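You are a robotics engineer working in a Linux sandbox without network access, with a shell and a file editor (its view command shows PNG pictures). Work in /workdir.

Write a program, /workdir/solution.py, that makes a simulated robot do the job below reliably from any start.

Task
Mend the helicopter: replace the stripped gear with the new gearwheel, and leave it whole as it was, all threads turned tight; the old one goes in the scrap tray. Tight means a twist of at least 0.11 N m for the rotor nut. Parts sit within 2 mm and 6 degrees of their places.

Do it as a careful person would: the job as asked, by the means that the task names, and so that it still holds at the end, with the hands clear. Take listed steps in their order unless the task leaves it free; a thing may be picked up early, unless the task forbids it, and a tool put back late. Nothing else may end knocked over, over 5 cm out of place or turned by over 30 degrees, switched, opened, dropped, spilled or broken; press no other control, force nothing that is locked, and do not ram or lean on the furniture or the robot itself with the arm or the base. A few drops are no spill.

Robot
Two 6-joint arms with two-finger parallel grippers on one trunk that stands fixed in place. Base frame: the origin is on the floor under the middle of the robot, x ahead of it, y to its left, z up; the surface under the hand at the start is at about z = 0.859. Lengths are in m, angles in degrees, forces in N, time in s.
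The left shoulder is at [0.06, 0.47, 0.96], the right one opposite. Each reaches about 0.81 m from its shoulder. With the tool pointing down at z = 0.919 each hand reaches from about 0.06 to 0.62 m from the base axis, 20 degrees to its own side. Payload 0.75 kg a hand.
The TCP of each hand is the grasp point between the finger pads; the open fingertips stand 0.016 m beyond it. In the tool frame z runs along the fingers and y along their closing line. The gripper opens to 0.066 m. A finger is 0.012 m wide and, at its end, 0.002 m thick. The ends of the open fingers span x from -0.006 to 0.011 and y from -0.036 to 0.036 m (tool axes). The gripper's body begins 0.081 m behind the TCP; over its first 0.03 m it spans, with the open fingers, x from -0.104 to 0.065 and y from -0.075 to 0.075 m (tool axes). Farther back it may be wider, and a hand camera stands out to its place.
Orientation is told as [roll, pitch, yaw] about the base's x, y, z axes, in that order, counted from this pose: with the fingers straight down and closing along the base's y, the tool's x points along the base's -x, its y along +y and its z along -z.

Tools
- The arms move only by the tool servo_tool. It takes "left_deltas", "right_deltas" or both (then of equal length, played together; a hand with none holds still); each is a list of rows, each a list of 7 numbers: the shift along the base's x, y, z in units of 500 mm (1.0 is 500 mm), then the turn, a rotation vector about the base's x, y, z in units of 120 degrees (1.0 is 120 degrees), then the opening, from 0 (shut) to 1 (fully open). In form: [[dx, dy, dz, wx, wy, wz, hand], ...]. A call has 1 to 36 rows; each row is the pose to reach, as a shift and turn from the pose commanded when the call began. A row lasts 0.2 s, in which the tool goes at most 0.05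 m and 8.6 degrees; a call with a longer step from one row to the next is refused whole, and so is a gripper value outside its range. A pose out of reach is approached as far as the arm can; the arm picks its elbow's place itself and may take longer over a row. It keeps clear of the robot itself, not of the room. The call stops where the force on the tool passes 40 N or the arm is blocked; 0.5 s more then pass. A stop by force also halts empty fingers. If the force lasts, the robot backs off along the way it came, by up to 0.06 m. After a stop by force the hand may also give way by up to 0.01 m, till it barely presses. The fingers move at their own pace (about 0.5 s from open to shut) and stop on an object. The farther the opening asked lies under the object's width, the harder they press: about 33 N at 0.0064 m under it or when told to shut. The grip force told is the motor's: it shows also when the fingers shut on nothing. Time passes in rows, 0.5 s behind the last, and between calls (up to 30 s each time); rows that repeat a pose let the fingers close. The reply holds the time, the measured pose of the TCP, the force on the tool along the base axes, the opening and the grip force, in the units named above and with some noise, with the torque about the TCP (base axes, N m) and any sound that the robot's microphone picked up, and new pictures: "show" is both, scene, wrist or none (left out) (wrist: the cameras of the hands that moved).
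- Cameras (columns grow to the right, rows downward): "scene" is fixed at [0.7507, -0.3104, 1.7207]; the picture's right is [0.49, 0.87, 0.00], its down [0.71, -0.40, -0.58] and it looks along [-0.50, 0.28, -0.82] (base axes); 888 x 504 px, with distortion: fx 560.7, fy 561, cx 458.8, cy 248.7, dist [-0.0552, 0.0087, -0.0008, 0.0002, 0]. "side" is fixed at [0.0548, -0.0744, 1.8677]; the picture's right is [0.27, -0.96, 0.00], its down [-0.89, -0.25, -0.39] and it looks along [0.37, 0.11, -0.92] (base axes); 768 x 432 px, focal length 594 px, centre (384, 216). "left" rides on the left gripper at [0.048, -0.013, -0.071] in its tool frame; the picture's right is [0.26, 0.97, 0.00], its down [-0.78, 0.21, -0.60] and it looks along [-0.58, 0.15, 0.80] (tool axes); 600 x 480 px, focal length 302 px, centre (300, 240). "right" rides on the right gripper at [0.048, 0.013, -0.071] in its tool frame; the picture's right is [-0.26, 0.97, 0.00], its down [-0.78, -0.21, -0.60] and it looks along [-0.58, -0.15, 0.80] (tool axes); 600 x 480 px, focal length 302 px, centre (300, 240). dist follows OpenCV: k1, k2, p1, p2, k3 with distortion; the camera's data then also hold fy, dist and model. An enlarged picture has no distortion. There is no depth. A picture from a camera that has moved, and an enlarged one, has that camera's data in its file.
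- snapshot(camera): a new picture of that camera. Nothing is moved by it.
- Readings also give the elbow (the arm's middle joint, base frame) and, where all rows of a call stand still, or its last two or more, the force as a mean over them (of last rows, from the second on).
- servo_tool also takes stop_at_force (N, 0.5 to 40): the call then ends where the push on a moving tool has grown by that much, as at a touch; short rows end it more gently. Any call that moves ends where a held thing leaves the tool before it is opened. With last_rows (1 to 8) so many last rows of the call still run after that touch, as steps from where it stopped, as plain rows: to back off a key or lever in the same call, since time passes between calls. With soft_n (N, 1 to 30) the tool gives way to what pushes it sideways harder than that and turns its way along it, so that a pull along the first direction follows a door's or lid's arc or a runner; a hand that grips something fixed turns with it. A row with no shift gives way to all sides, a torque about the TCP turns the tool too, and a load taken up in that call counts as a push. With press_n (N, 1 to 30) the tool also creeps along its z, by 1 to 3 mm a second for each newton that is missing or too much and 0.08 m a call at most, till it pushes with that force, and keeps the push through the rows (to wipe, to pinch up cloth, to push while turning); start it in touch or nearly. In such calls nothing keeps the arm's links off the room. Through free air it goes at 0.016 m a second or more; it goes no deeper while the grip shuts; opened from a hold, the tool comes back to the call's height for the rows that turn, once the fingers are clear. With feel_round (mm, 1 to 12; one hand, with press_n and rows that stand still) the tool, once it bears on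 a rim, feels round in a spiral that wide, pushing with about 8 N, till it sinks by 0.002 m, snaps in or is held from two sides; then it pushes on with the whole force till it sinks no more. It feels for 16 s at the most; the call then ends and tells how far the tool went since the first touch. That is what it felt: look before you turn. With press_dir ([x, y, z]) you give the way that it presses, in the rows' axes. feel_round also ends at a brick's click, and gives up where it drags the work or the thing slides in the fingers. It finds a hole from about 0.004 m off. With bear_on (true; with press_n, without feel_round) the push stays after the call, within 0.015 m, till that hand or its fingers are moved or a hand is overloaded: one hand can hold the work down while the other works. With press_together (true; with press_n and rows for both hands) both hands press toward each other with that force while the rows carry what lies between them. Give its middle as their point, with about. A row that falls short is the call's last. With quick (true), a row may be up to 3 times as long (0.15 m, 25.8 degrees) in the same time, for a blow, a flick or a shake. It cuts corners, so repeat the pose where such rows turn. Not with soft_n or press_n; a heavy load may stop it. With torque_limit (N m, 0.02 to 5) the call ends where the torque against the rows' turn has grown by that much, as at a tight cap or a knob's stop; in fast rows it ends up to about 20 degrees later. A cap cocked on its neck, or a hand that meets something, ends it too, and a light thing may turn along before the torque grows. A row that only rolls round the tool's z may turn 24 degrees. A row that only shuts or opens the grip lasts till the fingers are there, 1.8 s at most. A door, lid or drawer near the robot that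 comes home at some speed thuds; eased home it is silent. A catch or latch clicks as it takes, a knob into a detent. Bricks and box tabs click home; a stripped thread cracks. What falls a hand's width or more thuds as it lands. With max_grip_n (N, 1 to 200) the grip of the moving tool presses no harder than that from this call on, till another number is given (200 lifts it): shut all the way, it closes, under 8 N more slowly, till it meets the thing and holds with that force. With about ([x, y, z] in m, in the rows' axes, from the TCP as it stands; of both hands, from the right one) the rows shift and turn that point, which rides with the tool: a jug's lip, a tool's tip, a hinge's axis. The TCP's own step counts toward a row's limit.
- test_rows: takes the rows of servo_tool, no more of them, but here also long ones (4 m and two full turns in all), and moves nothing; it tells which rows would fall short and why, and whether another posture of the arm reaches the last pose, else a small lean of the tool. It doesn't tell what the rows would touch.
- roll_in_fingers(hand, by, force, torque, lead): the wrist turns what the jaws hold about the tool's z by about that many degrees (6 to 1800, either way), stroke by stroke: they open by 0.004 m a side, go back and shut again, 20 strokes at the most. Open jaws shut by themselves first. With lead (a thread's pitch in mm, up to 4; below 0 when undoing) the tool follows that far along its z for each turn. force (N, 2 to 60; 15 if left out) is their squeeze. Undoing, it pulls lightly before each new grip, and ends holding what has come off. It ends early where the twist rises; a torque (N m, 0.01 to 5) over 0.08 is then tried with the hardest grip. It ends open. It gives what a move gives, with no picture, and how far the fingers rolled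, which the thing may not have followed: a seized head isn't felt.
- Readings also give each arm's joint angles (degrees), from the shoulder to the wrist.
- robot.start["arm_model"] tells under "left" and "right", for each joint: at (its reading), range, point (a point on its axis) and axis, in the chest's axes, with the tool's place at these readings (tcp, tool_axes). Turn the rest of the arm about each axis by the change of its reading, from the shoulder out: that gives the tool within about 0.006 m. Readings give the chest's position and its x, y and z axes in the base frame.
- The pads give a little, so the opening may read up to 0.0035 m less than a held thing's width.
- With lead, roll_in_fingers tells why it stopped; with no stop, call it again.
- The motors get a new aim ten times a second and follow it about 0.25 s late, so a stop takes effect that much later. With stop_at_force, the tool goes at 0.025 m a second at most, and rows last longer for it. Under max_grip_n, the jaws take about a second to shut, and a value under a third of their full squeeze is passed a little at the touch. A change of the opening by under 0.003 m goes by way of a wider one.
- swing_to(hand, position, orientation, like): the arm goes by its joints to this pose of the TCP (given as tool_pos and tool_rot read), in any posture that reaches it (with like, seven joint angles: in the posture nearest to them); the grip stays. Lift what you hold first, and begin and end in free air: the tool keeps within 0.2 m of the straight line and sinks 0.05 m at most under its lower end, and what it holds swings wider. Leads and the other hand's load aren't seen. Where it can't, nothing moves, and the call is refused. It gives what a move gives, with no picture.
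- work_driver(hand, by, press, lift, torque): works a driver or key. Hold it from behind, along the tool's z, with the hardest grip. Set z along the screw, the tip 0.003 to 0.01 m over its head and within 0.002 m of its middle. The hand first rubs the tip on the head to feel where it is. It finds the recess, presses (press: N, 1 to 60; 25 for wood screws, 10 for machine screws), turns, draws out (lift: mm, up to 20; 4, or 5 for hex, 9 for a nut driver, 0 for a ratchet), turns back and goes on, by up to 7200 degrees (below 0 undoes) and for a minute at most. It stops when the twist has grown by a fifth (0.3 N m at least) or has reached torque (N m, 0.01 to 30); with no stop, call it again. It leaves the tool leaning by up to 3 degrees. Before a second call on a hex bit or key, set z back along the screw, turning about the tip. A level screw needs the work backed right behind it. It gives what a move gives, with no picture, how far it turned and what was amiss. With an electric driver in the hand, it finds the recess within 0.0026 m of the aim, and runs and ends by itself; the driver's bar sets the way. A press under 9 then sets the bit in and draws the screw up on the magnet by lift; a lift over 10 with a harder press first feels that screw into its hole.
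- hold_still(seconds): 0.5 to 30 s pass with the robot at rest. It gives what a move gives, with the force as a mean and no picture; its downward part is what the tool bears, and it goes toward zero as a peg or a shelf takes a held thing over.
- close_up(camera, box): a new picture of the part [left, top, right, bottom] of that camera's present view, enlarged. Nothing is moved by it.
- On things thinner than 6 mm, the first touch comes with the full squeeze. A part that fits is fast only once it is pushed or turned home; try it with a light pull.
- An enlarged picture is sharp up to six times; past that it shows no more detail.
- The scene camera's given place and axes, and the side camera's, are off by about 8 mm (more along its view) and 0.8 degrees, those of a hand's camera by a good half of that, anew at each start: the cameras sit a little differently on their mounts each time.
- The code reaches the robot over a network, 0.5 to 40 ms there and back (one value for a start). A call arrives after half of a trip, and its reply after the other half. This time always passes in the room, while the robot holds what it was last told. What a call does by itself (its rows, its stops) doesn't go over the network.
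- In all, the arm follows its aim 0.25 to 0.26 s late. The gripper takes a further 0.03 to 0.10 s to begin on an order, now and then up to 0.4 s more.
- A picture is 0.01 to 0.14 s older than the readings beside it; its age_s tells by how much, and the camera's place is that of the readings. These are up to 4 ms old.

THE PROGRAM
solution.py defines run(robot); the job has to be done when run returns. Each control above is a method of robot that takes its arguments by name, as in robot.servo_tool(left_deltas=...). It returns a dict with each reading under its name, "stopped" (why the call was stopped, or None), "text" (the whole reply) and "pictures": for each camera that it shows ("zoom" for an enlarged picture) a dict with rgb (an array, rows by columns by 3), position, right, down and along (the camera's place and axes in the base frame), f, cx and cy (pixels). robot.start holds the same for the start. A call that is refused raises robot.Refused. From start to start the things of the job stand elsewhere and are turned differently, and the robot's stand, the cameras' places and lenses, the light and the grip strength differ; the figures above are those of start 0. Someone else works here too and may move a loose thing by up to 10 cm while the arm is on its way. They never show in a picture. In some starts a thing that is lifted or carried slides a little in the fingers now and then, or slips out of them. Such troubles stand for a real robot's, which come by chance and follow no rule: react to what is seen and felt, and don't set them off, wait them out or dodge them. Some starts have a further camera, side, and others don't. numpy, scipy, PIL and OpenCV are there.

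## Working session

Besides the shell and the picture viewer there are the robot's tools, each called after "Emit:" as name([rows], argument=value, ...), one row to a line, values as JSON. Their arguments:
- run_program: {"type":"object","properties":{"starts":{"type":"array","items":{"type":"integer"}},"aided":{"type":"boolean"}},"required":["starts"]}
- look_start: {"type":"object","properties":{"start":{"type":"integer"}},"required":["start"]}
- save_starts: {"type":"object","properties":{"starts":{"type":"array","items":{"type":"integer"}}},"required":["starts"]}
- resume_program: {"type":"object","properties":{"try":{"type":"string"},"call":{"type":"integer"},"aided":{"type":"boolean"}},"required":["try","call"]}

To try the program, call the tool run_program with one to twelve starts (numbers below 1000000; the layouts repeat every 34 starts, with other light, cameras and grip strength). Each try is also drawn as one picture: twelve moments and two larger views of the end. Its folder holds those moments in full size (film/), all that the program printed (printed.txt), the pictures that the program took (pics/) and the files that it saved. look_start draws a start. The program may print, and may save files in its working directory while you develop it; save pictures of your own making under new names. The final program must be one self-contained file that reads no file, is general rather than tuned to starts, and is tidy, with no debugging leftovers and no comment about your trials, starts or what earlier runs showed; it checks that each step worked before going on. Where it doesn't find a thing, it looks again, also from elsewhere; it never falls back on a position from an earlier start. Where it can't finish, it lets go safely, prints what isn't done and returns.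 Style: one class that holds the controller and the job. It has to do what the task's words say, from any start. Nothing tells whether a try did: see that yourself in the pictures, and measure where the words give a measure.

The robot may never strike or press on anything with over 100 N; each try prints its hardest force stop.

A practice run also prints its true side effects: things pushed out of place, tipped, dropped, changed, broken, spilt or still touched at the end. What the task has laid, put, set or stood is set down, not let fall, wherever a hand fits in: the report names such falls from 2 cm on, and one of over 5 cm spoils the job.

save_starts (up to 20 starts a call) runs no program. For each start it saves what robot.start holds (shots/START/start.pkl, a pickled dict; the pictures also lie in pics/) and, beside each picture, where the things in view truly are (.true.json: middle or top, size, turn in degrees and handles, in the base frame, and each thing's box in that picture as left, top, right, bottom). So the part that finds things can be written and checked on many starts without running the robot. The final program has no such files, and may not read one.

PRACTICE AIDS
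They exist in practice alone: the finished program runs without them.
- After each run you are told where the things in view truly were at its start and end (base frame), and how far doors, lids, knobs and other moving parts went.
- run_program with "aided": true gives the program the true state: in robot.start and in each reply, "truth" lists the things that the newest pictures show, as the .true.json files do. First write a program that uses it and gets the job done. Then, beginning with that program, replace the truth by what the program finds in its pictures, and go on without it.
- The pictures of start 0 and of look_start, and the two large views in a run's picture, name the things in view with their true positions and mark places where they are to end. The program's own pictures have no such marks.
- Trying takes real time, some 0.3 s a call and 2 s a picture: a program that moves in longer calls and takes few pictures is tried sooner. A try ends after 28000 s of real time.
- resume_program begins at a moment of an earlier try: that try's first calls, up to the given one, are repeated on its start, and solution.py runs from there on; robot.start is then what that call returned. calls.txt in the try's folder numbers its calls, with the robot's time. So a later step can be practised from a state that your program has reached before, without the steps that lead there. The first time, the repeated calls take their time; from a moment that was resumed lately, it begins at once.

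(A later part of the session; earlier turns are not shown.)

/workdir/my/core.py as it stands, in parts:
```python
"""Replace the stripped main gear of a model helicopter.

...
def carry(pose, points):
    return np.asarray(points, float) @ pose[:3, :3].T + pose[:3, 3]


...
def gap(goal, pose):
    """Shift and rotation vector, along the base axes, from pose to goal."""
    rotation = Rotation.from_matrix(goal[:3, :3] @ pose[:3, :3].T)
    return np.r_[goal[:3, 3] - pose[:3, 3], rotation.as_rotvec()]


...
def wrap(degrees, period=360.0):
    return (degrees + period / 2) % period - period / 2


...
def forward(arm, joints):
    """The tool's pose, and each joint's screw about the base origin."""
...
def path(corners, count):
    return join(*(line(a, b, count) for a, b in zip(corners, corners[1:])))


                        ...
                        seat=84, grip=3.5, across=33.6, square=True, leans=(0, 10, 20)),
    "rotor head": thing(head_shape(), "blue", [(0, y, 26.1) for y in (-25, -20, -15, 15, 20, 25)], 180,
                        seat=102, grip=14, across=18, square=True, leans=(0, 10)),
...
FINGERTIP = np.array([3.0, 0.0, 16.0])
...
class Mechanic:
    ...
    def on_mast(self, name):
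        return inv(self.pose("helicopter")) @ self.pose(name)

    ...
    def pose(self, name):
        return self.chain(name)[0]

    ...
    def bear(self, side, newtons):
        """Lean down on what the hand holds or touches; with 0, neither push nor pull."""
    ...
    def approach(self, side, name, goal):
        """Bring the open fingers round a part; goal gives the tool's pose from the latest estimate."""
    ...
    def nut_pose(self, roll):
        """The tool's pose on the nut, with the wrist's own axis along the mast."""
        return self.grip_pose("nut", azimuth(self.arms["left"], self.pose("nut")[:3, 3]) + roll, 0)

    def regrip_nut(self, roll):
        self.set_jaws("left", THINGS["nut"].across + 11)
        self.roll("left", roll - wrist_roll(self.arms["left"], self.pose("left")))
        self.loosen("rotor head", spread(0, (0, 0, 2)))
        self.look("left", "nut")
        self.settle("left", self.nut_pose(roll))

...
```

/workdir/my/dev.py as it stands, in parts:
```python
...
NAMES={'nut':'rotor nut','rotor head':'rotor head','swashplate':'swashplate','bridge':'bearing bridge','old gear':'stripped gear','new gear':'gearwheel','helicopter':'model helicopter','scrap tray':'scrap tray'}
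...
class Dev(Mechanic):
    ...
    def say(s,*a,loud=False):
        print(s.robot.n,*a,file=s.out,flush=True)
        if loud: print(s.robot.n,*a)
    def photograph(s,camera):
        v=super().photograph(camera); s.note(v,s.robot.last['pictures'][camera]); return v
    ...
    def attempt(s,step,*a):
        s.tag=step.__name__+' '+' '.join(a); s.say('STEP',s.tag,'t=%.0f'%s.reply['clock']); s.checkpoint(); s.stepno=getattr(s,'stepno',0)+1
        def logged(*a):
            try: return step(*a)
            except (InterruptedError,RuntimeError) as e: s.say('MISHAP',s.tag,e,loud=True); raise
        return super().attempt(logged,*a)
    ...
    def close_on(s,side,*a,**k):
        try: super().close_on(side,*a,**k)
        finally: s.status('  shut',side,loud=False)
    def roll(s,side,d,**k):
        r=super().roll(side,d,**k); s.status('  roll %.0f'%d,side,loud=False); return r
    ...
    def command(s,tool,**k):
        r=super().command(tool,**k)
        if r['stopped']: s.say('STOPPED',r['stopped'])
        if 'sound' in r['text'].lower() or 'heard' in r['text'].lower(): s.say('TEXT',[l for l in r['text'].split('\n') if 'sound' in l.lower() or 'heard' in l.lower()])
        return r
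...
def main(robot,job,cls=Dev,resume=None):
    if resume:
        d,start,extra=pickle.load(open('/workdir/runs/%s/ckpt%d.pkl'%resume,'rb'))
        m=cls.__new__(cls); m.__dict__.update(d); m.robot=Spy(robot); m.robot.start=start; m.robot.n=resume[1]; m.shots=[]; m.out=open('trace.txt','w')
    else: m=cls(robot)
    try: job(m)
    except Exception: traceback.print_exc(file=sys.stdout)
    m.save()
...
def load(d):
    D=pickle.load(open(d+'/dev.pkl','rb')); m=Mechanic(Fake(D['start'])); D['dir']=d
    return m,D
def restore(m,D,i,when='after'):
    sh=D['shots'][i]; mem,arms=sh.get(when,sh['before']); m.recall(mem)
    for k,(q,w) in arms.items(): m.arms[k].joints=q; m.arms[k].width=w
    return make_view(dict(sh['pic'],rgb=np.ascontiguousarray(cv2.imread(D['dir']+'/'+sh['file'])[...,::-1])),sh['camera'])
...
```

```bash
cd /workdir && for s in 19 0 32; do echo == $s; awk '/ grip .*nut/{p=1} p' runs/018_start$s/trace.txt | grep -vE "roll -12|see#.*helicopter in|roll 30|roll 29" | sed "s/'//g; s/rotor head/head/; s/helicopter/heli/" | cut -c1-150 | tail -n +7 | awk '!/RAMP/ || /Tz 0\.[12-9]/ || NR%3==0'; done
```

```text
== 19
160   push miss [ 0.3 -0.1  2.1] foot [ 87.6 236.9  31.8] h -120.5 tip [ 83.61 237.55  35.63] yaw -10.2 tilt 0.2 F [-0.2, 0.1, -4.8] Tz 0.11 w 24.9 g 
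161   see#28 nut in left True [0.65] [-1.   0.4 19.9] h 110.7 t 179.8 [0.479, 0.406, 0.906] 37.0 0
165   see#30 nut in left True [0.63] [-1.   0.4 19.9] h 110.7 t 179.7 [0.395, 0.168, 1.042] 154.0 0
167   settle True 1 [-0.  -0.1  1.6]
168   push miss [-0.6  0.9  3.2] foot [ -0.5   0.9 137.7] h -3.5 tip [  1.11  -2.85 141.76] yaw 106.6 tilt 0.6 F [2.6, -3.1, 0.5] Tz 0.06 w 24.9 g 23.
169   see#32 nut in left True [0.58] [-1.   0.4 19.9] h 110.7 t 179.8 [0.395, 0.169, 1.015] 154.0 0
170 foot [ -0.59   0.44 138.06] 0.8336586280721867 [(nut, 154.0, 1.015), (head, -90.0, 0.985), (heli, -90.0, 0.938)]
174   roll -300 tip [  2.92  -0.05 138.48] yaw 167.0 tilt 0.4 F [0.8, -1.9, 7.1] Tz 0.12 w 24.9 g 23.9 
175 [(nut, -145.0, 1.012), (head, -90.0, 0.985), (heli, -90.0, 0.938)]
176   push miss [-1.1  0.5 -2.2] foot [ -1.1   1.  141.5] h 0.0 tip [  1.61   0.42 143.27] yaw 167.0 tilt 0.1 F [-5.0, 4.1, -8.3] Tz -0.04 w 24.9 g 24
177   see#34 nut in left True [0.48] [ 0.4  0.1 18.1] h 167.4 t 178.2 [0.394, 0.171, 1.016] -145.0 0
179   push miss [-1.  0. -0.] tip [  2.68  -0.8  133.84] yaw 166.7 tilt 0.2 F [0.4, -1.3, 1.0] Tz 0.1 w 24.9 g 23.7 
179 off False [(nut, -146.0, 1.012), (head, -90.0, 0.985), (heli, -90.0, 0.938)]
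184   see#36 nut in heli True [0.6] [  0.   -0.  137.1] h 0.0 t 0.0 [0.394, 0.17, 1.012] -146.0 0
191   settle True 7 [-0.2  0.2  0.9]
192   shut tip [  1.26  -3.38 143.71] yaw 106.7 tilt 0.2 F [0.7, -0.1, 3.1] Tz -0.04 w 23.5 g 10.1 
196   roll -300 tip [  3.44  -0.38 140.78] yaw 167.3 tilt 0.4 F [-2.8, 2.4, 5.2] Tz 0.1 w 23.7 g 10.9 
197 [(nut, -79.0, 1.011), (head, -90.0, 0.985), (heli, -90.0, 0.938)]
202   see#37 nut in heli True [0.59] [  0.    0.1 136.1] h -0.0 t 0.0 [0.394, 0.17, 1.011] -79.0 0
202   settle True 0 [-0.   0.3 -0.6]
203   shut tip [  0.9   -2.85 141.26] yaw 106.7 tilt 0.5 F [-3.3, 3.5, 0.5] Tz -0.1 w 25.4 g 10.6 
207   roll -300 tip [  2.52   0.33 136.67] yaw 167.4 tilt 1.0 F [0.4, 0.0, 4.7] Tz 0.12 w 24.2 g 10.6 
208 [(nut, -28.0, 1.01), (head, -91.0, 0.985), (heli, -91.0, 0.938)]
213   see#38 nut in heli True [0.61] [ -0.    0.1 135.3] h -0.0 t 0.0 [0.392, 0.171, 1.01] -28.0 0
222   settle False 9 [ 0.1 -1.1 -1. ]
223   shut tip [  1.09  -3.5  138.47] yaw 107.2 tilt 0.3 F [1.8, -4.0, 7.6] Tz -0.02 w 25.0 g 10.4 
227   roll -300 tip [  2.78   0.31 132.44] yaw 167.8 tilt 1.0 F [-2.8, 2.9, 3.3] Tz 0.17 w 25.3 g 9.6 
228 [(nut, 35.0, 1.009), (head, -91.0, 0.985), (heli, -91.0, 0.938)]
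233   see#39 nut in heli True [0.63] [ -0.1   0.1 134.4] h -0.0 t 0.1 [0.392, 0.171, 1.009] 35.0 0
239   settle True 6 [ 0.3  0.6 -1.4]
240   shut tip [  0.91  -1.67 137.02] yaw 106.8 tilt 0.3 F [2.5, -2.1, 5.8] Tz -0.11 w 23.5 g 9.3 
244   roll -300 tip [  1.1    1.17 134.12] yaw 167.1 tilt 1.0 F [1.1, -0.5, 8.0] Tz 0.16 w 23.5 g 9.7 
245 [(nut, 100.0, 1.008), (head, -92.0, 0.985), (heli, -92.0, 0.938)]
250   see#40 nut in heli True [0.63] [ -0.    0.  133.5] h 0.0 t 0.0 [0.391, 0.172, 1.008] 100.0 0
254   settle True 4 [ 0.6 -0.2 -0.3]
255   shut tip [  1.36  -2.67 137.4 ] yaw 107.0 tilt 0.2 F [-4.3, 4.0, 0.1] Tz -0.09 w 25.0 g 10.1 
259   roll -300 tip [  2.83   0.39 131.37] yaw 167.3 tilt 1.2 F [-1.8, 1.1, 3.2] Tz 0.12 w 23.5 g 9.9 
260 [(nut, 147.0, 1.007), (head, -92.0, 0.985), (heli, -92.0, 0.938)]
265   see#41 nut in heli True [0.64] [ -0.    0.  132.7] h 0.0 t 0.0 [0.39, 0.173, 1.007] 147.0 0
268   settle True 3 [ 0.3 -0.3  0.1]
269   shut tip [  1.07  -3.17 138.27] yaw 106.5 tilt 0.2 F [-4.2, 2.5, 0.8] Tz -0.05 w 24.9 g 24.7 
271 RAMP 0 0 lag -0.72 Tz 0.16 (nut, 135.0, 1.007) (head, -92.0, 0.985) (heli, -92.0, 0.938)
272 RAMP 0 1 lag -0.31 Tz 0.11 (nut, 123.0, 1.007) (head, -92.0, 0.985) (heli, -92.0, 0.938)
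273 RAMP 0 2 lag -0.02 Tz 0.12 (nut, 110.0, 1.007) (head, -92.0, 0.985) (heli, -92.0, 0.938)
274 RAMP 0 3 lag -0.34 Tz 0.08 (nut, 98.0, 1.007) (head, -92.0, 0.985) (heli, -92.0, 0.938)
275 RAMP 0 4 lag -0.26 Tz 0.1 (nut, 86.0, 1.007) (head, -92.0, 0.985) (heli, -92.0, 0.938)
276 RAMP 0 5 lag -0.18 Tz 0.11 (nut, 74.0, 1.007) (head, -92.0, 0.985) (heli, -92.0, 0.938)
277 RAMP 0 6 lag 0.00 Tz 0.08 (nut, 62.0, 1.007) (head, -92.0, 0.985) (heli, -92.0, 0.938)
279 RAMP 0 8 lag -0.22 Tz 0.12 (nut, 38.0, 1.007) (head, -92.0, 0.985) (heli, -92.0, 0.938)
280 RAMP 0 9 lag -0.31 Tz 0.11 (nut, 26.0, 1.007) (head, -92.0, 0.985) (heli, -92.0, 0.938)
281 RAMP 0 10 lag -0.20 Tz 0.13 (nut, 14.0, 1.007) (head, -92.0, 0.985) (heli, -92.0, 0.938)
282 RAMP 0 11 lag -0.38 Tz 0.12 (nut, 2.0, 1.007) (head, -92.0, 0.985) (heli, -92.0, 0.938)
283 RAMP 0 12 lag -0.26 Tz 0.1 (nut, -10.0, 1.007) (head, -92.0, 0.985) (heli, -92.0, 0.938)
284 RAMP 0 13 lag -0.34 Tz 0.11 (nut, -22.0, 1.007) (head, -92.0, 0.985) (heli, -92.0, 0.938)
285 RAMP 0 14 lag -0.43 Tz 0.12 (nut, -34.0, 1.007) (head, -92.0, 0.985) (heli, -92.0, 0.938)
286 RAMP 0 15 lag -0.43 Tz 0.13 (nut, -46.0, 1.007) (head, -92.0, 0.985) (heli, -92.0, 0.938)
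287 RAMP 0 16 lag -0.43 Tz 0.11 (nut, -58.0, 1.007) (head, -92.0, 0.985) (heli, -92.0, 0.938)
288 RAMP 0 17 lag -0.53 Tz 0.14 (nut, -70.0, 1.007) (head, -92.0, 0.985) (heli, -92.0, 0.938)
289 RAMP 0 18 lag -0.65 Tz 0.12 (nut, -82.0, 1.007) (head, -92.0, 0.985) (heli, -92.0, 0.938)
290 RAMP 0 19 lag -0.37 Tz 0.11 (nut, -95.0, 1.007) (head, -92.0, 0.985) (heli, -92.0, 0.938)
291 RAMP 0 20 lag -0.59 Tz 0.1 (nut, -107.0, 1.007) (head, -92.0, 0.985) (heli, -92.0, 0.938)
292 RAMP 0 21 lag -0.41 Tz 0.08 (nut, -127.0, 1.007) (head, -92.0, 0.985) (heli, -92.0, 0.938)
293 RAMP 0 22 lag -0.32 Tz 0.15 (nut, -139.0, 1.007) (head, -92.0, 0.985) (heli, -92.0, 0.938)
295 RAMP 0 24 lag -0.41 Tz 0.09 (nut, -164.0, 1.007) (head, -92.0, 0.985) (heli, -92.0, 0.938)
301   see#42 nut in heli True [0.57] [  0.    0.  132.3] h 0.0 t 0.0 [0.389, 0.173, 1.007] -165.0 0
307   settle True 6 [ 0.1  0.1 -0.9]
308   shut tip [  0.98  -2.9  136.86] yaw 106.7 tilt 0.5 F [8.5, -6.7, 2.2] Tz -0.07 w 24.9 g 24.8 
310 RAMP 1 0 lag -0.76 Tz 0.12 (nut, -176.0, 1.006) (head, -92.0, 0.985) (heli, -92.0, 0.938)
311 RAMP 1 1 lag -0.25 Tz 0.13 (nut, 172.0, 1.006) (head, -92.0, 0.985) (heli, -92.0, 0.938)
312 RAMP 1 2 lag -0.55 Tz 0.14 (nut, 160.0, 1.006) (head, -92.0, 0.985) (heli, -92.0, 0.938)
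313 RAMP 1 3 lag -0.56 Tz 0.14 (nut, 148.0, 1.006) (head, -93.0, 0.985) (heli, -92.0, 0.938)
315 RAMP 1 4 lag -0.67 Tz 0.17 (nut, 137.0, 1.006) (head, -93.0, 0.985) (heli, -92.0, 0.938)
316 RAMP 1 5 lag -0.30 Tz -0.01 (nut, 135.0, 1.006) (head, -93.0, 0.985) (heli, -92.0, 0.938)
318 RAMP 1 6 lag -0.43 Tz 0.2 (nut, 135.0, 1.006) (head, -93.0, 0.985) (heli, -92.0, 0.938)
320 RAMP 1 7 lag -0.75 Tz 0.26 (nut, 127.0, 1.006) (head, -93.0, 0.985) (heli, -93.0, 0.938)
322 RAMP 1 8 lag -0.86 Tz 0.25 (nut, 117.0, 1.006) (head, -101.0, 0.985) (heli, -101.0, 0.938)
324 RAMP 1 9 lag -0.75 Tz 0.26 (nut, 105.0, 1.006) (head, -110.0, 0.985) (heli, -110.0, 0.938)
326 RAMP 1 10 lag -0.55 Tz 0.19 (nut, 94.0, 1.006) (head, -119.0, 0.985) (heli, -119.0, 0.938)
328 RAMP 1 11 lag -0.63 Tz 0.19 (nut, 82.0, 1.006) (head, -130.0, 0.985) (heli, -130.0, 0.938)
330 RAMP 1 12 lag -0.62 Tz 0.25 (nut, 71.0, 1.006) (head, -141.0, 0.985) (heli, -141.0, 0.938)
332 RAMP 1 13 lag -0.60 Tz 0.31 (nut, 60.0, 1.006) (head, -152.0, 0.985) (heli, -152.0, 0.938)
334 RAMP 1 14 lag -0.69 Tz 0.26 (nut, 49.0, 1.006) (head, -163.0, 0.985) (heli, -162.0, 0.938)
336 RAMP 1 15 lag -0.78 Tz 0.32 (nut, 38.0, 1.006) (head, -173.0, 0.985) (heli, -173.0, 0.938)
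== 0
154   push miss [0.1 0.3 0.5] foot [109.  191.9  29.8] h -149.8 tip [107.62 192.93  35.9 ] yaw -29.8 tilt 0.2 F [0.5, -0.6, -5.2] Tz -0.03 w 24.5 g 22
155   see#28 nut in left True [0.59] [ 0.6  0.4 21.3] h 114.3 t 179.0 [0.532, 0.323, 0.905] 26.0 1
159   see#30 nut in left True [0.16, 0.67] [ 0.2 -0.2 27.1] h 114.4 t 175.4 [0.437, 0.123, 1.029] 176.0 4
161   settle True 1 [ 0.4 -0.4 -0.1]
162   push miss [ 0.5 -0.7  3.8] foot [  0.7  -1.  138.3] h -11.7 tip [  1.37  -4.61 149.43] yaw 108.2 tilt 3.4 F [12.1, -10.1, 6.3] Tz -0.09 w 23.1 g
163   see#32 nut in left True [0.61] [-0.2 -0.  27.1] h 114.3 t 176.0 [0.44, 0.123, 1.012] 175.0 0
164 foot [  0.19  -0.6  138.74] 0.5004169060549514 [(nut, 175.0, 1.012), (head, -85.0, 0.985), (heli, -85.0, 0.938)]
168   roll -300 tip [  5.82  -2.15 144.98] yaw 168.8 tilt 3.3 F [3.4, -3.1, 8.0] Tz 0.14 w 23.4 g 22.8 
169 [(nut, -124.0, 1.012), (head, -85.0, 0.985), (heli, -85.0, 0.938)]
170   push miss [ 0.8 -1.  -6.1] foot [  0.6  -0.6 137.6] h 0.0 tip [  5.96  -2.75 145.97] yaw 168.9 tilt 3.8 F [-12.8, 11.2, -11.0] Tz 0.03 w 23.4 g 
171   see#34 nut in left True [0.57] [-1.7  0.4 25.4] h 163.3 t 176.8 [0.442, 0.121, 1.012] -124.0 0
173   push miss [ 1.1 -1.1  0.2] tip [  4.43  -1.47 144.19] yaw 168.6 tilt 3.3 F [14.0, -13.3, 4.9] Tz 0.09 w 23.4 g 23.6 
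173 off False [(nut, -124.0, 1.012), (head, -86.0, 0.985), (heli, -86.0, 0.938)]
178   see#36 nut in heli True [0.62] [ -0.1  -0.1 137.2] h -0.0 t 0.0 [0.442, 0.12, 1.012] -124.0 0
180   settle True 2 [ 0.8 -0.4 -0. ]
181   shut tip [  0.07  -2.66 142.73] yaw 108.0 tilt 0.2 F [-1.6, 0.7, 0.1] Tz 0.05 w 24.4 g 9.7 
185   roll -300 tip [  3.28   0.79 133.78] yaw 168.6 tilt 1.1 F [-1.8, 1.1, 2.2] Tz 0.07 w 23.7 g 10.1 
186 [(nut, -78.0, 1.011), (head, -88.0, 0.985), (heli, -88.0, 0.938)]
191   see#37 nut in heli True [0.57] [ -0.1  -0.1 136.4] h 0.0 t 0.1 [0.441, 0.122, 1.011] -78.0 0
193   settle True 2 [-0.3 -0.6 -0.9]
194   shut tip [ -0.62  -2.47 141.14] yaw 108.3 tilt 0.3 F [-3.0, 3.7, 0.7] Tz -0.1 w 25.5 g 9.8 
198   roll -300 tip [  1.02   1.15 129.81] yaw 168.8 tilt 1.9 F [-4.7, 5.4, 0.3] Tz 0.15 w 22.9 g 9.9 
199 [(nut, -34.0, 1.01), (head, -95.0, 0.985), (heli, -89.0, 0.938)]
204   see#38 nut in heli True [0.63] [ -0.2  -0.  135.5] h -0.0 t 0.1 [0.439, 0.123, 1.01] -36.0 0
206   settle True 2 [ 0.   0.1 -1.6]
207   shut tip [  0.4   -2.6  139.56] yaw 108.5 tilt 0.1 F [10.1, -9.4, 4.6] Tz 0.07 w 25.3 g 10.0 
211   roll -300 tip [  2.51   0.1  132.49] yaw 169.2 tilt 0.9 F [0.8, -1.1, 6.0] Tz 0.12 w 23.3 g 10.1 
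212 [(nut, 12.0, 1.009), (head, -3.0, 0.985), (heli, -89.0, 0.938)]
217   see#39 nut in heli True [0.57] [ -0.1  -0.  134.7] h -0.0 t 0.0 [0.439, 0.124, 1.009] 12.0 0
219   settle True 2 [ 0.2 -0.4 -0.7]
220   shut tip [  0.72  -3.14 139.54] yaw 108.3 tilt 0.3 F [5.9, -5.3, -1.0] Tz 0.0 w 25.0 g 10.0 
224   roll -300 tip [  2.26   0.13 129.68] yaw 169.0 tilt 1.0 F [3.3, -2.8, 4.8] Tz 0.1 w 23.5 g 9.4 
225 [(nut, 57.0, 1.008), (head, -46.0, 0.985), (heli, -89.0, 0.938)]
230   see#40 nut in heli True [0.59] [  0.    0.  133.8] h 0.0 t 0.0 [0.439, 0.124, 1.008] 57.0 0
235   settle True 5 [ 0.4  0.3 -1. ]
236   shut tip [  0.03  -0.98 138.46] yaw 108.4 tilt 0.4 F [-2.5, 1.6, -0.3] Tz -0.08 w 25.1 g 10.4 
240   roll -300 tip [ -0.62   1.86 128.94] yaw 168.5 tilt 2.0 F [3.2, -3.6, 7.6] Tz 0.11 w 23.7 g 10.0 
241 [(nut, 101.0, 1.007), (head, -157.0, 0.985), (heli, -91.0, 0.938)]
246   see#41 nut in heli True [0.62] [ -0.    0.  133.1] h -0.0 t 0.0 [0.435, 0.128, 1.007] 101.0 0
248   settle True 2 [-0.3 -0.1 -0.9]
249   shut tip [  0.65  -2.8  137.7 ] yaw 107.9 tilt 0.2 F [8.5, -8.4, 0.7] Tz 0.04 w 24.7 g 22.8 
251 RAMP 0 0 lag -0.48 Tz 0.11 (nut, 89.0, 1.007) (head, 43.0, 0.985) (heli, -91.0, 0.938)
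252 RAMP 0 1 lag -0.88 Tz 0.13 (nut, 78.0, 1.007) (head, 43.0, 0.985) (heli, -91.0, 0.938)
253 RAMP 0 2 lag -0.48 Tz 0.12 (nut, 65.0, 1.007) (head, 43.0, 0.985) (heli, -91.0, 0.938)
254 RAMP 0 3 lag -0.68 Tz 0.07 (nut, 53.0, 1.007) (head, 43.0, 0.985) (heli, -91.0, 0.938)
255 RAMP 0 4 lag -0.58 Tz 0.1 (nut, 41.0, 1.007) (head, 43.0, 0.985) (heli, -91.0, 0.938)
257 RAMP 0 6 lag -0.47 Tz 0.12 (nut, 17.0, 1.007) (head, 43.0, 0.985) (heli, -91.0, 0.938)
258 RAMP 0 7 lag -0.27 Tz 0.15 (nut, 5.0, 1.007) (head, 43.0, 0.985) (heli, -91.0, 0.938)
259 RAMP 0 8 lag -0.16 Tz 0.16 (nut, -7.0, 1.007) (head, 43.0, 0.985) (heli, -91.0, 0.938)
260 RAMP 0 9 lag -0.46 Tz 0.12 (nut, -21.0, 1.007) (head, 43.0, 0.985) (heli, -91.0, 0.938)
261 RAMP 0 10 lag -0.16 Tz 0.1 (nut, -44.0, 1.007) (head, 42.0, 0.985) (heli, -91.0, 0.938)
262 RAMP 0 11 lag -0.26 Tz 0.14 (nut, -56.0, 1.007) (head, 42.0, 0.985) (heli, -91.0, 0.938)
263 RAMP 0 12 lag -0.46 Tz 0.14 (nut, -68.0, 1.007) (head, 42.0, 0.985) (heli, -91.0, 0.938)
264 RAMP 0 13 lag -0.36 Tz 0.12 (nut, -80.0, 1.007) (head, 42.0, 0.985) (heli, -91.0, 0.938)
265 RAMP 0 14 lag -0.66 Tz 0.11 (nut, -92.0, 1.007) (head, 42.0, 0.985) (heli, -91.0, 0.938)
266 RAMP 0 15 lag -0.57 Tz 0.11 (nut, -104.0, 1.007) (head, 42.0, 0.985) (heli, -91.0, 0.938)
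267 RAMP 0 16 lag -0.67 Tz 0.14 (nut, -116.0, 1.007) (head, 42.0, 0.985) (heli, -91.0, 0.938)
268 RAMP 0 17 lag -0.77 Tz 0.12 (nut, -128.0, 1.007) (head, 42.0, 0.985) (heli, -91.0, 0.938)
269 RAMP 0 18 lag -0.57 Tz 0.16 (nut, -140.0, 1.007) (head, 42.0, 0.985) (heli, -91.0, 0.938)
270 RAMP 0 19 lag -0.67 Tz 0.15 (nut, -152.0, 1.006) (head, 42.0, 0.985) (heli, -91.0, 0.938)
271 RAMP 0 20 lag -0.77 Tz 0.16 (nut, -164.0, 1.006) (head, 42.0, 0.985) (heli, -91.0, 0.938)
272 RAMP 0 21 lag -0.57 Tz 0.14 (nut, -177.0, 1.006) (head, 42.0, 0.985) (heli, -91.0, 0.938)
273 RAMP 0 22 lag -0.67 Tz 0.15 (nut, 172.0, 1.006) (head, 42.0, 0.985) (heli, -92.0, 0.938)
275 RAMP 0 23 lag -0.76 Tz 0.2 (nut, 160.0, 1.006) (head, 42.0, 0.985) (heli, -92.0, 0.938)
277 RAMP 0 24 lag -0.86 Tz 0.23 (nut, 148.0, 1.006) (head, 42.0, 0.985) (heli, -92.0, 0.938)
283   see#44 nut in heli True [0.67] [  0.1  -0.  132.8] h 0.0 t 0.0 [0.435, 0.128, 1.006] 148.0 0
287   settle True 4 [ 0.4  0.7 -0.3]
288   shut tip [ -0.4   -1.14 138.06] yaw 108.0 tilt 0.4 F [-1.5, 1.7, -0.5] Tz -0.06 w 24.8 g 22.8 
290 RAMP 1 0 lag -0.63 Tz 0.14 (nut, 147.0, 1.006) (head, 41.0, 0.985) (heli, -92.0, 0.938)
293 RAMP 1 2 lag -0.63 Tz 0.26 (nut, 140.0, 1.006) (head, 36.0, 0.985) (heli, -98.0, 0.938)
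295 RAMP 1 3 lag -0.62 Tz 0.31 (nut, 129.0, 1.006) (head, 29.0, 0.985) (heli, -105.0, 0.938)
297 RAMP 1 4 lag -0.92 Tz 0.27 (nut, 118.0, 1.006) (head, 19.0, 0.985) (heli, -115.0, 0.938)
299 RAMP 1 5 lag -0.72 Tz 0.26 (nut, 106.0, 1.006) (head, 9.0, 0.985) (heli, -125.0, 0.938)
301 RAMP 1 6 lag -0.82 Tz 0.3 (nut, 95.0, 1.006) (head, -1.0, 0.985) (heli, -134.0, 0.938)
303 RAMP 1 7 lag -0.72 Tz 0.25 (nut, 83.0, 1.006) (head, -12.0, 0.985) (heli, -145.0, 0.938)
305 RAMP 1 8 lag -0.92 Tz 0.31 (nut, 71.0, 1.006) (head, -23.0, 0.985) (heli, -157.0, 0.938)
307 RAMP 1 9 lag -0.72 Tz 0.3 (nut, 59.0, 1.006) (head, -35.0, 0.985) (heli, -168.0, 0.938)
309 RAMP 1 10 lag -1.02 Tz 0.32 (nut, 48.0, 1.006) (head, -46.0, 0.985) (heli, -179.0, 0.938)
== 32
175   push miss [-0.6 -0.5  1.9] foot [ 89.6 235.7  31.7] h -120.2 tip [ 88.38 235.91  37.54] yaw -10.3 tilt 0.3 F [1.5, 0.5, -4.4] Tz -0.09 w 23.0 g 
176   see#33 nut in left True [0.62] [ 1.3  0.2 20.2] h 110.5 t 179.7 [0.534, 0.353, 0.907] 13.0 0
180   see#35 nut in left True [0.51] [ 1.2  0.2 19.9] h 110.5 t 179.5 [0.444, 0.117, 1.039] 130.0 1
182   settle True 1 [ 0.5 -0.5 -0. ]
183   push miss [ 0.  -0.8  3.9] foot [  0.2  -1.1 138.4] h -3.1 tip [  0.76  -2.65 142.24] yaw 106.7 tilt 1.8 F [11.3, -12.0, 5.3] Tz -0.04 w 23.0 g 
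184   see#37 nut in left True [0.53] [ 1.3  0.1 19.9] h 110.5 t 179.3 [0.445, 0.118, 1.012] 130.0 0
185 foot [  0.22  -0.56 138.2 ] 1.3504257450518482 [(nut, 130.0, 1.012), (head, -90.0, 0.985), (heli, -90.0, 0.938)]
189   roll -300 tip [  1.74   0.64 139.81] yaw 167.2 tilt 1.5 F [5.4, -5.5, 13.6] Tz 0.12 w 23.0 g 24.4 
190 [(nut, -169.0, 1.012), (head, -90.0, 0.985), (heli, -90.0, 0.938)]
191   push miss [-0.3  0.2 -6.5] foot [ -0.4   0.9 137.1] h -0.1 tip [  1.27   0.64 140.49] yaw 167.2 tilt 1.1 F [-11.4, 11.4, -10.4] Tz 0.03 w 23.0 g
192   see#39 nut in left True [0.51] [ 1.1  0.  19.5] h 167.8 t 177.9 [0.444, 0.119, 1.012] -169.0 0
194   push miss [ 0.  -0.1 -0. ] tip [  2.41  -0.86 139.36] yaw 167.2 tilt 1.5 F [12.9, -11.3, 3.9] Tz -0.08 w 23.0 g 25.0 
194 off False [(nut, -169.0, 1.012), (head, -90.0, 0.985), (heli, -90.0, 0.938)]
199   see#41 nut in heli True [0.5] [ -0.1  -0.1 137. ] h -0.0 t 0.1 [0.445, 0.118, 1.012] -169.0 0
202   settle True 3 [ 0.6  0.3 -0.5]
203   shut tip [  0.32  -2.49 141.94] yaw 106.3 tilt 0.3 F [11.9, -11.1, 5.5] Tz 0.09 w 24.7 g 11.1 
207   roll -300 tip [  1.6    0.76 135.54] yaw 166.6 tilt 0.7 F [7.1, -6.9, 11.1] Tz 0.09 w 23.8 g 11.6 
208 [(nut, -124.0, 1.011), (head, -90.0, 0.985), (heli, -90.0, 0.938)]
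213   see#42 nut in heli True [0.57] [ -0.1  -0.1 136. ] h -0.0 t 0.1 [0.443, 0.12, 1.011] -124.0 0
215   settle True 2 [-0.1  0.2  1.7]
216   shut tip [  1.    -1.9  141.29] yaw 106.2 tilt 0.3 F [11.1, -11.6, 4.0] Tz 0.0 w 25.2 g 10.4 
220   roll -300 tip [  1.56   1.21 132.8 ] yaw 166.4 tilt 1.2 F [-0.3, -1.8, 5.1] Tz 0.12 w 23.4 g 11.6 
221 [(nut, -79.0, 1.01), (head, -91.0, 0.985), (heli, -91.0, 0.938)]
```

```bash
cd /workdir && python3 my/dev.py runs/018_start19 2 '[30,31,32,33]'; python3 - <<'E'
import sys; sys.path.insert(0,'my')
from dev import *
import glob
for d in sorted(glob.glob('runs/018*')):
  m,D=load(d); print(d)
  for i in list(range(13,24))+list(range(30,42)):
    restore(m,D,i); t={x['name']:x for x in D['shots'][i]['truth'] if 'centre' in x}
    if 'rotor nut' not in t or 'rotor head' not in t or abs(t['rotor nut']['centre'][1]-t['rotor head']['centre'][1])>.02: continue
    N=t['rotor nut']; T=np.array(N['centre'])*1e3-np.array(t['rotor head']['centre'])*1e3; T[2]=np.mean([N['centre'][2]*1e3-6.5,N['foot_top_z'][0]*1e3,N['foot_top_z'][1]*1e3-13])-868
    print(i,m.nodes['nut'].parent[:4],(m.on_mast('nut')[:3,3]-T).round(1),m.pose('helicopter')[2,3].round(1),end=' | ')
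  print()
E
```

```text
54
runs/018_start0
13 heli [-0.   0.  -0.2] 868.4 | 14 heli [-0.   0.  -0.3] 868.5 | 15 heli [-0.  -0.  -0.7] 868.5 | 16 heli [ 0.   0.2 -0.9] 868.5 | 17 heli [-0.  -0.  -0.4] 868.5 | 18 heli [-0.  -1.  -0.7] 868.5 | 19 heli [-0.1 -0.1 -0.9] 868.5 | 20 heli [-0.  -0.1 -0.6] 868.5 | 21 heli [-0.  -0.1 -0.9] 868.5 | 22 left [ 0.4  0.7 -0.1] 868.6 | 23 left [ 0.2  1.  -1. ] 868.5 | 30 left [ 1.  -0.2  1.1] 868.4 | 31 left [ 0.8 -0.1  0.7] 868.5 | 32 left [ 0.2 -0.6  0.5] 868.5 | 33 left [ 0.2 -0.6  0.9] 868.5 | 34 left [-0.5  0.2 -2.4] 869.8 | 35 left [-0.7  0.2 -2.4] 869.6 | 36 heli [-0.1  0.9  0.1] 868.2 | 37 heli [-0.1 -0.1  0.2] 868.3 | 38 heli [-0.2 -0.   0.3] 868.2 | 39 heli [-0.1 -0.   0.5] 868.2 | 40 heli [ 0.  0. -0.] 868.2 | 41 heli [-0.   0.   0.2] 868.2 | 
runs/018_start19
13 heli [-0.1 -0.  -0.2] 868.4 | 14 heli [-0.1 -0.  -0.3] 868.4 | 15 heli [-0.1 -0.  -0.6] 868.4 | 16 heli [-0.1 -0.1 -0.9] 868.4 | 17 heli [-0.1 -0.1 -0.5] 868.4 | 18 heli [-0.2 -0.1 -0.7] 868.4 | 19 heli [-0.1 -0.1 -0.9] 868.4 | 20 heli [-0.  -0.  -0.8] 868.4 | 21 heli [-0.   0.  -1.1] 868.4 | 22 left [ 0.5 -0.2 -1.4] 868.7 | 23 left [-0.7  1.2 -2. ] 868.6 | 30 left [-0.7  1.2 -2.4] 868.3 | 31 left [-0.6  1.2 -2.8] 868.4 | 32 left [-0.6  1.5 -2.3] 868.4 | 33 left [-0.6  1.4 -2.1] 868.4 | 34 left [-0.   0.  -5.5] 873.2 | 35 left [ 0.2  0.  -5.1] 873.1 | 36 heli [ 0. -0. -0.] 868.0 | 37 heli [ 0.   0.1 -0. ] 867.9 | 38 heli [-0.   0.1  0.2] 868.0 | 39 heli [-0.1  0.1 -0.5] 868.0 | 40 heli [-0.   0.  -0.3] 868.0 | 41 heli [-0.   0.  -0.1] 868.0 | 
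runs/018_start32
13 heli [-0.  0.  0.] 868.0 | 14 heli [-0.  0.  0.] 868.0 | 15 heli [-0.  0.  0.] 868.0 | 16 heli [-0.  0.  0.] 868.0 | 17 heli [-0.  0.  0.] 868.2 | 18 heli [-0.  -0.  -0.1] 868.4 | 19 heli [ 0.  -0.  -0.3] 868.4 | 20 heli [-0.  -0.  -0.7] 868.4 | 21 heli [-0. -1. -1.] 868.4 | 22 heli [-0.1 -0.  -0.5] 868.4 | 23 heli [ 0.9 -0.1 -0.7] 868.4 | 35 left [ 0.5 -0.5  0.1] 868.2 | 36 left [ 0.6 -0.6 -0. ] 868.2 | 37 left [ 1.1 -0.5  0.1] 868.1 | 38 left [ 0.2 -0.6  0.4] 868.2 | 39 left [ 0.4 -0.3 -1.3] 868.7 | 40 left [ 0.2 -0.1 -1.2] 868.8 | 41 heli [-0.1  0.9 -0.2] 867.9 | 
```

View /workdir/my/m.png

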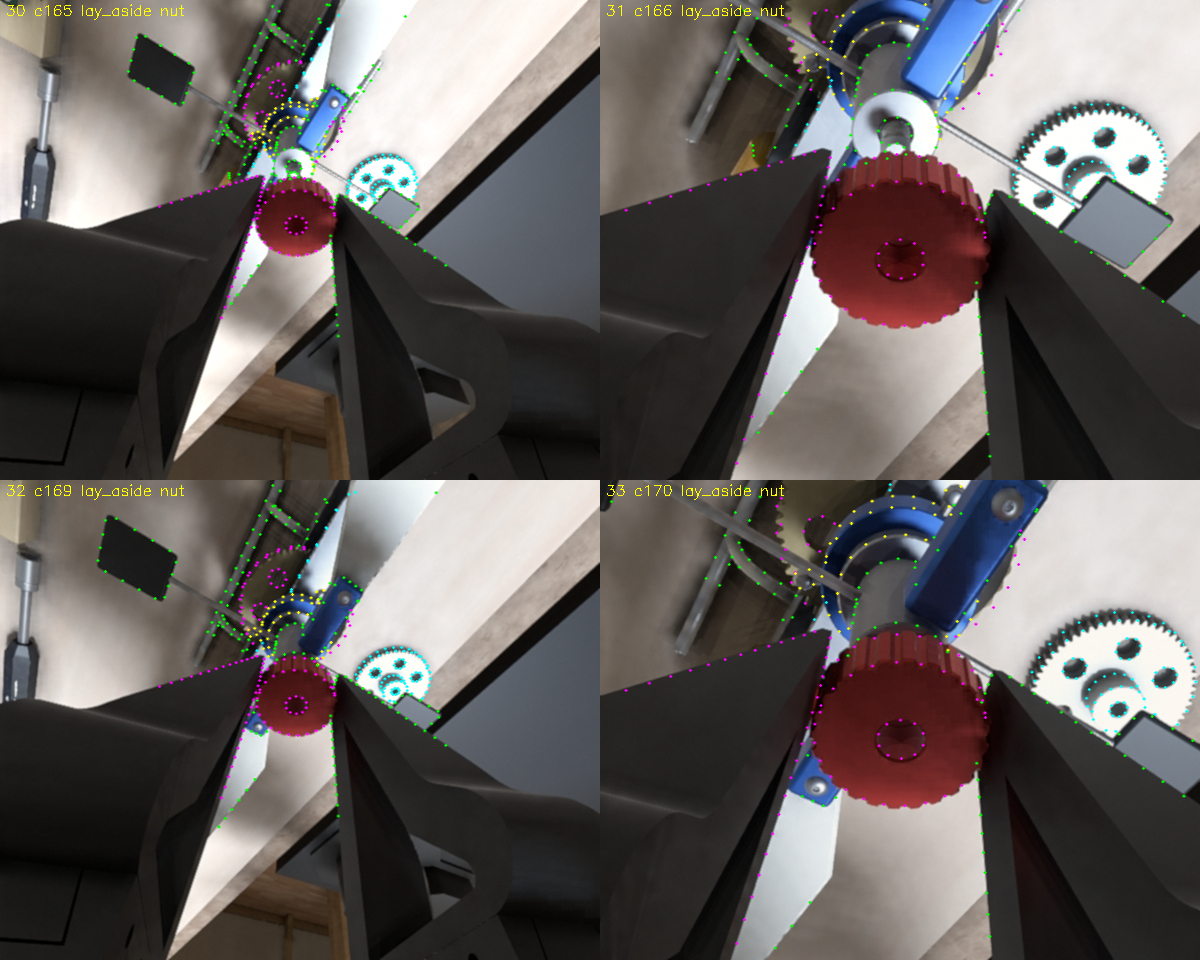

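```bash
cd /workdir && cat > solution.py <<'E'
import sys; sys.path.insert(0,'/workdir/my')
from dev import *
def tr(m):
    return [m.robot.truth[NAMES[n]]['yaw'] for n in ('nut','rotor head','helicopter')]
def job(m):
    m.attempt(m.get_ready)
    arm=m.arms['left']
    def step(d,tag):
        m.roll('left',d); T=[m.reply['left_wrist_torque'][2]]
        for k in range(3): T.append(m.command('hold_still',seconds=.5)['left_wrist_torque'][2])
        m.photograph('left'); y=tr(m)
        m.say('RAMP',tag,'lag %.2f'%np.degrees(gap(arm.aim,forward(arm,arm.joints)[0])[5]),'%.3f'%np.mean(T),T,y,'rel',wrap(y[0]-y[2]),'Fz',m.reply['left_wrist_force'][2],'w %.1f'%arm.width,'z %.1f'%carry(inv(m.pose('helicopter'))@m.pose('left'),FINGERTIP)[2])
        return np.mean(T),y
    m.approach('left','nut',lambda: m.nut_pose(30))
    for d in (5,5,5,-5,-5,-5): step(d,'open')
    m.close_on('left','nut',200); m.bear('left',10)
    for k in range(14): step(4,'undo')
    m.bear('left',0); m.regrip_nut(100); m.close_on('left','nut',200); m.bear('left',15)
    y0=tr(m)[2]
    for k in range(36):
        t,y=step(-5,'tight')
        if abs(wrap(y[2]-y0))>15: break
def run(robot): main(robot,job)
E
```

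```text
(no output)
```

Emit:
run_program(starts=[19,4], aided=true)

```text
start 19: the program ran to its end; ended at 309 s after 295 calls; force stops 0; side effects: heli nut is still touched; picture: runs/019_start19/film.png
truly, at the start (base frame, m): gearwheel middle [0.285, 0.194, 0.876], turned 55.0 degrees; bearing bridge middle [0.398, 0.17, 0.945], turned -90.0 degrees; swashplate middle [0.398, 0.17, 0.961], turned -90.0 degrees; rotor head middle [0.398, 0.17, 0.985], turned -90.0 degrees; rotor nut middle [0.398, 0.17, 1.006], turned -90.0 degrees; stripped gear middle [0.398, 0.17, 0.928], turned -90.0 degrees; scrap tray top [0.363, -0.215, 0.872], turned -90.0 degrees; model helicopter middle [0.398, 0.092, 0.938], turned -90.0 degrees; scrap tray middle [0.363, -0.215, 0.881], turned -90.0 degrees; nut driver middle [0.555, 0.32, 0.877], turned 180.0 degrees; speed controller board middle [0.59, 0.19, 0.882], turned -90.0 degrees; flight battery middle [0.615, 0.391, 0.883], turned 91.0 degrees
truly, at the end (base frame, m): gearwheel middle [0.285, 0.194, 0.876], turned 55.0 degrees; bearing bridge middle [0.397, 0.172, 0.945], turned -108.0 degrees; swashplate middle [0.397, 0.172, 0.961], turned -108.0 degrees; rotor head middle [0.397, 0.172, 0.985], turned -112.0 degrees; rotor nut middle [0.398, 0.172, 1.006], turned -153.0 degrees; stripped gear middle [0.397, 0.172, 0.928], turned -107.0 degrees; scrap tray top [0.363, -0.215, 0.872], turned -90.0 degrees; model helicopter middle [0.374, 0.098, 0.938], turned -108.0 degrees; speed controller board middle [0.59, 0.19, 0.882], turned -90.0 degrees; brass wool ball middle [0.57, 0.01, 0.888], turned -90.0 degrees; nut driver middle [0.555, 0.32, 0.877], turned 180.0 degrees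; solder reel middle [0.65, 0.095, 0.88], turned -90.0 degrees; soldering iron stand middle [0.635, 0.01, 0.889], turned -90.0 degrees; flight battery middle [0.615, 0.391, 0.883], turned 91.0 degrees; soldering iron middle [0.649, 0.01, 0.907], turned -90.0 degrees; temperature dial middle [0.761, 0.156, 0.948], turned to 0.0 degrees (shut 0.0, open 240.0)
truly, parts that move: pitch stick turns from 0 (shut) to 27 (open) degrees: -0 at the start, -0 to -0 on the way, -0 at the end; roll gimbal turns from 0 (shut) to 25 (open) degrees: 0 at the start, 0 to 0 on the way, 0 at the end; throttle stick turns from -27 (shut) to 27 (open) degrees: -27 at the start, -27 to -27 on the way, -27 at the end; tape measure hook slides from 0 (shut) to 50 (open) mm: -0 at the start, -0 to -0 on the way, -0 at the end; temperature dial turns from 0 (shut) to 240 (open) degrees: 0 at the start, 0 to 0 on the way, 0 at the end

start 4: the program ran to its end; ended at 265 s after 253 calls; force stops 0; side effects: heli rotor is still touched; heli nut is still touched; picture: runs/019_start4/film.png
truly, at the start (base frame, m): gearwheel middle [0.36, 0.47, 0.876], turned 41.0 degrees; bearing bridge middle [0.448, 0.27, 0.945], turned -90.0 degrees; swashplate middle [0.448, 0.27, 0.961], turned -90.0 degrees; rotor head middle [0.448, 0.27, 0.985], turned -90.0 degrees; rotor nut middle [0.448, 0.27, 1.006], turned -90.0 degrees; stripped gear middle [0.448, 0.27, 0.928], turned -90.0 degrees; scrap tray top [0.413, -0.115, 0.872], turned -90.0 degrees; model helicopter middle [0.448, 0.192, 0.938], turned -90.0 degrees; nut driver middle [0.605, 0.42, 0.877], turned 180.0 degrees; speed controller board middle [0.64, 0.29, 0.882], turned -90.0 degrees
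truly, at the end (base frame, m): gearwheel middle [0.36, 0.47, 0.876], turned 41.0 degrees; bearing bridge middle [0.446, 0.272, 0.945], turned -108.0 degrees; swashplate middle [0.446, 0.272, 0.961], turned -141.0 degrees; rotor head middle [0.446, 0.273, 0.985], turned 175.0 degrees; rotor nut middle [0.446, 0.272, 1.006], turned -149.0 degrees; stripped gear middle [0.446, 0.272, 0.928], turned -108.0 degrees; scrap tray top [0.413, -0.115, 0.872], turned -90.0 degrees; model helicopter middle [0.422, 0.198, 0.938], turned -108.0 degrees; speed controller board middle [0.64, 0.29, 0.882], turned -90.0 degrees; brass wool ball middle [0.62, 0.11, 0.888], turned -90.0 degrees; nut driver middle [0.605, 0.42, 0.877], turned 180.0 degrees; solder reel middle [0.7, 0.195, 0.88], turned -90.0 degrees; soldering iron stand middle [0.685, 0.11, 0.889], turned -90.0 degrees; flight battery middle [0.665, 0.491, 0.883], turned 91.0 degrees; soldering iron middle [0.699, 0.11, 0.907], turned -90.0 degrees; temperature dial middle [0.811, 0.256, 0.948], turned to 0.0 degrees (shut 0.0, open 240.0)
truly, parts that move: soldering station switch turns from -12 (shut) to 12 (open) degrees: -12 at the start, -12 to -12 on the way, -12 at the end; pitch stick turns from 0 (shut) to 27 (open) degrees: -0 at the start, -0 to -0 on the way, -0 at the end; tape measure hook slides from 0 (shut) to 50 (open) mm: -0 at the start, -0 to -0 on the way, -0 at the end; temperature dial turns from 0 (shut) to 240 (open) degrees: 0 at the start, 0 to 0 on the way, 0 at the end
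```

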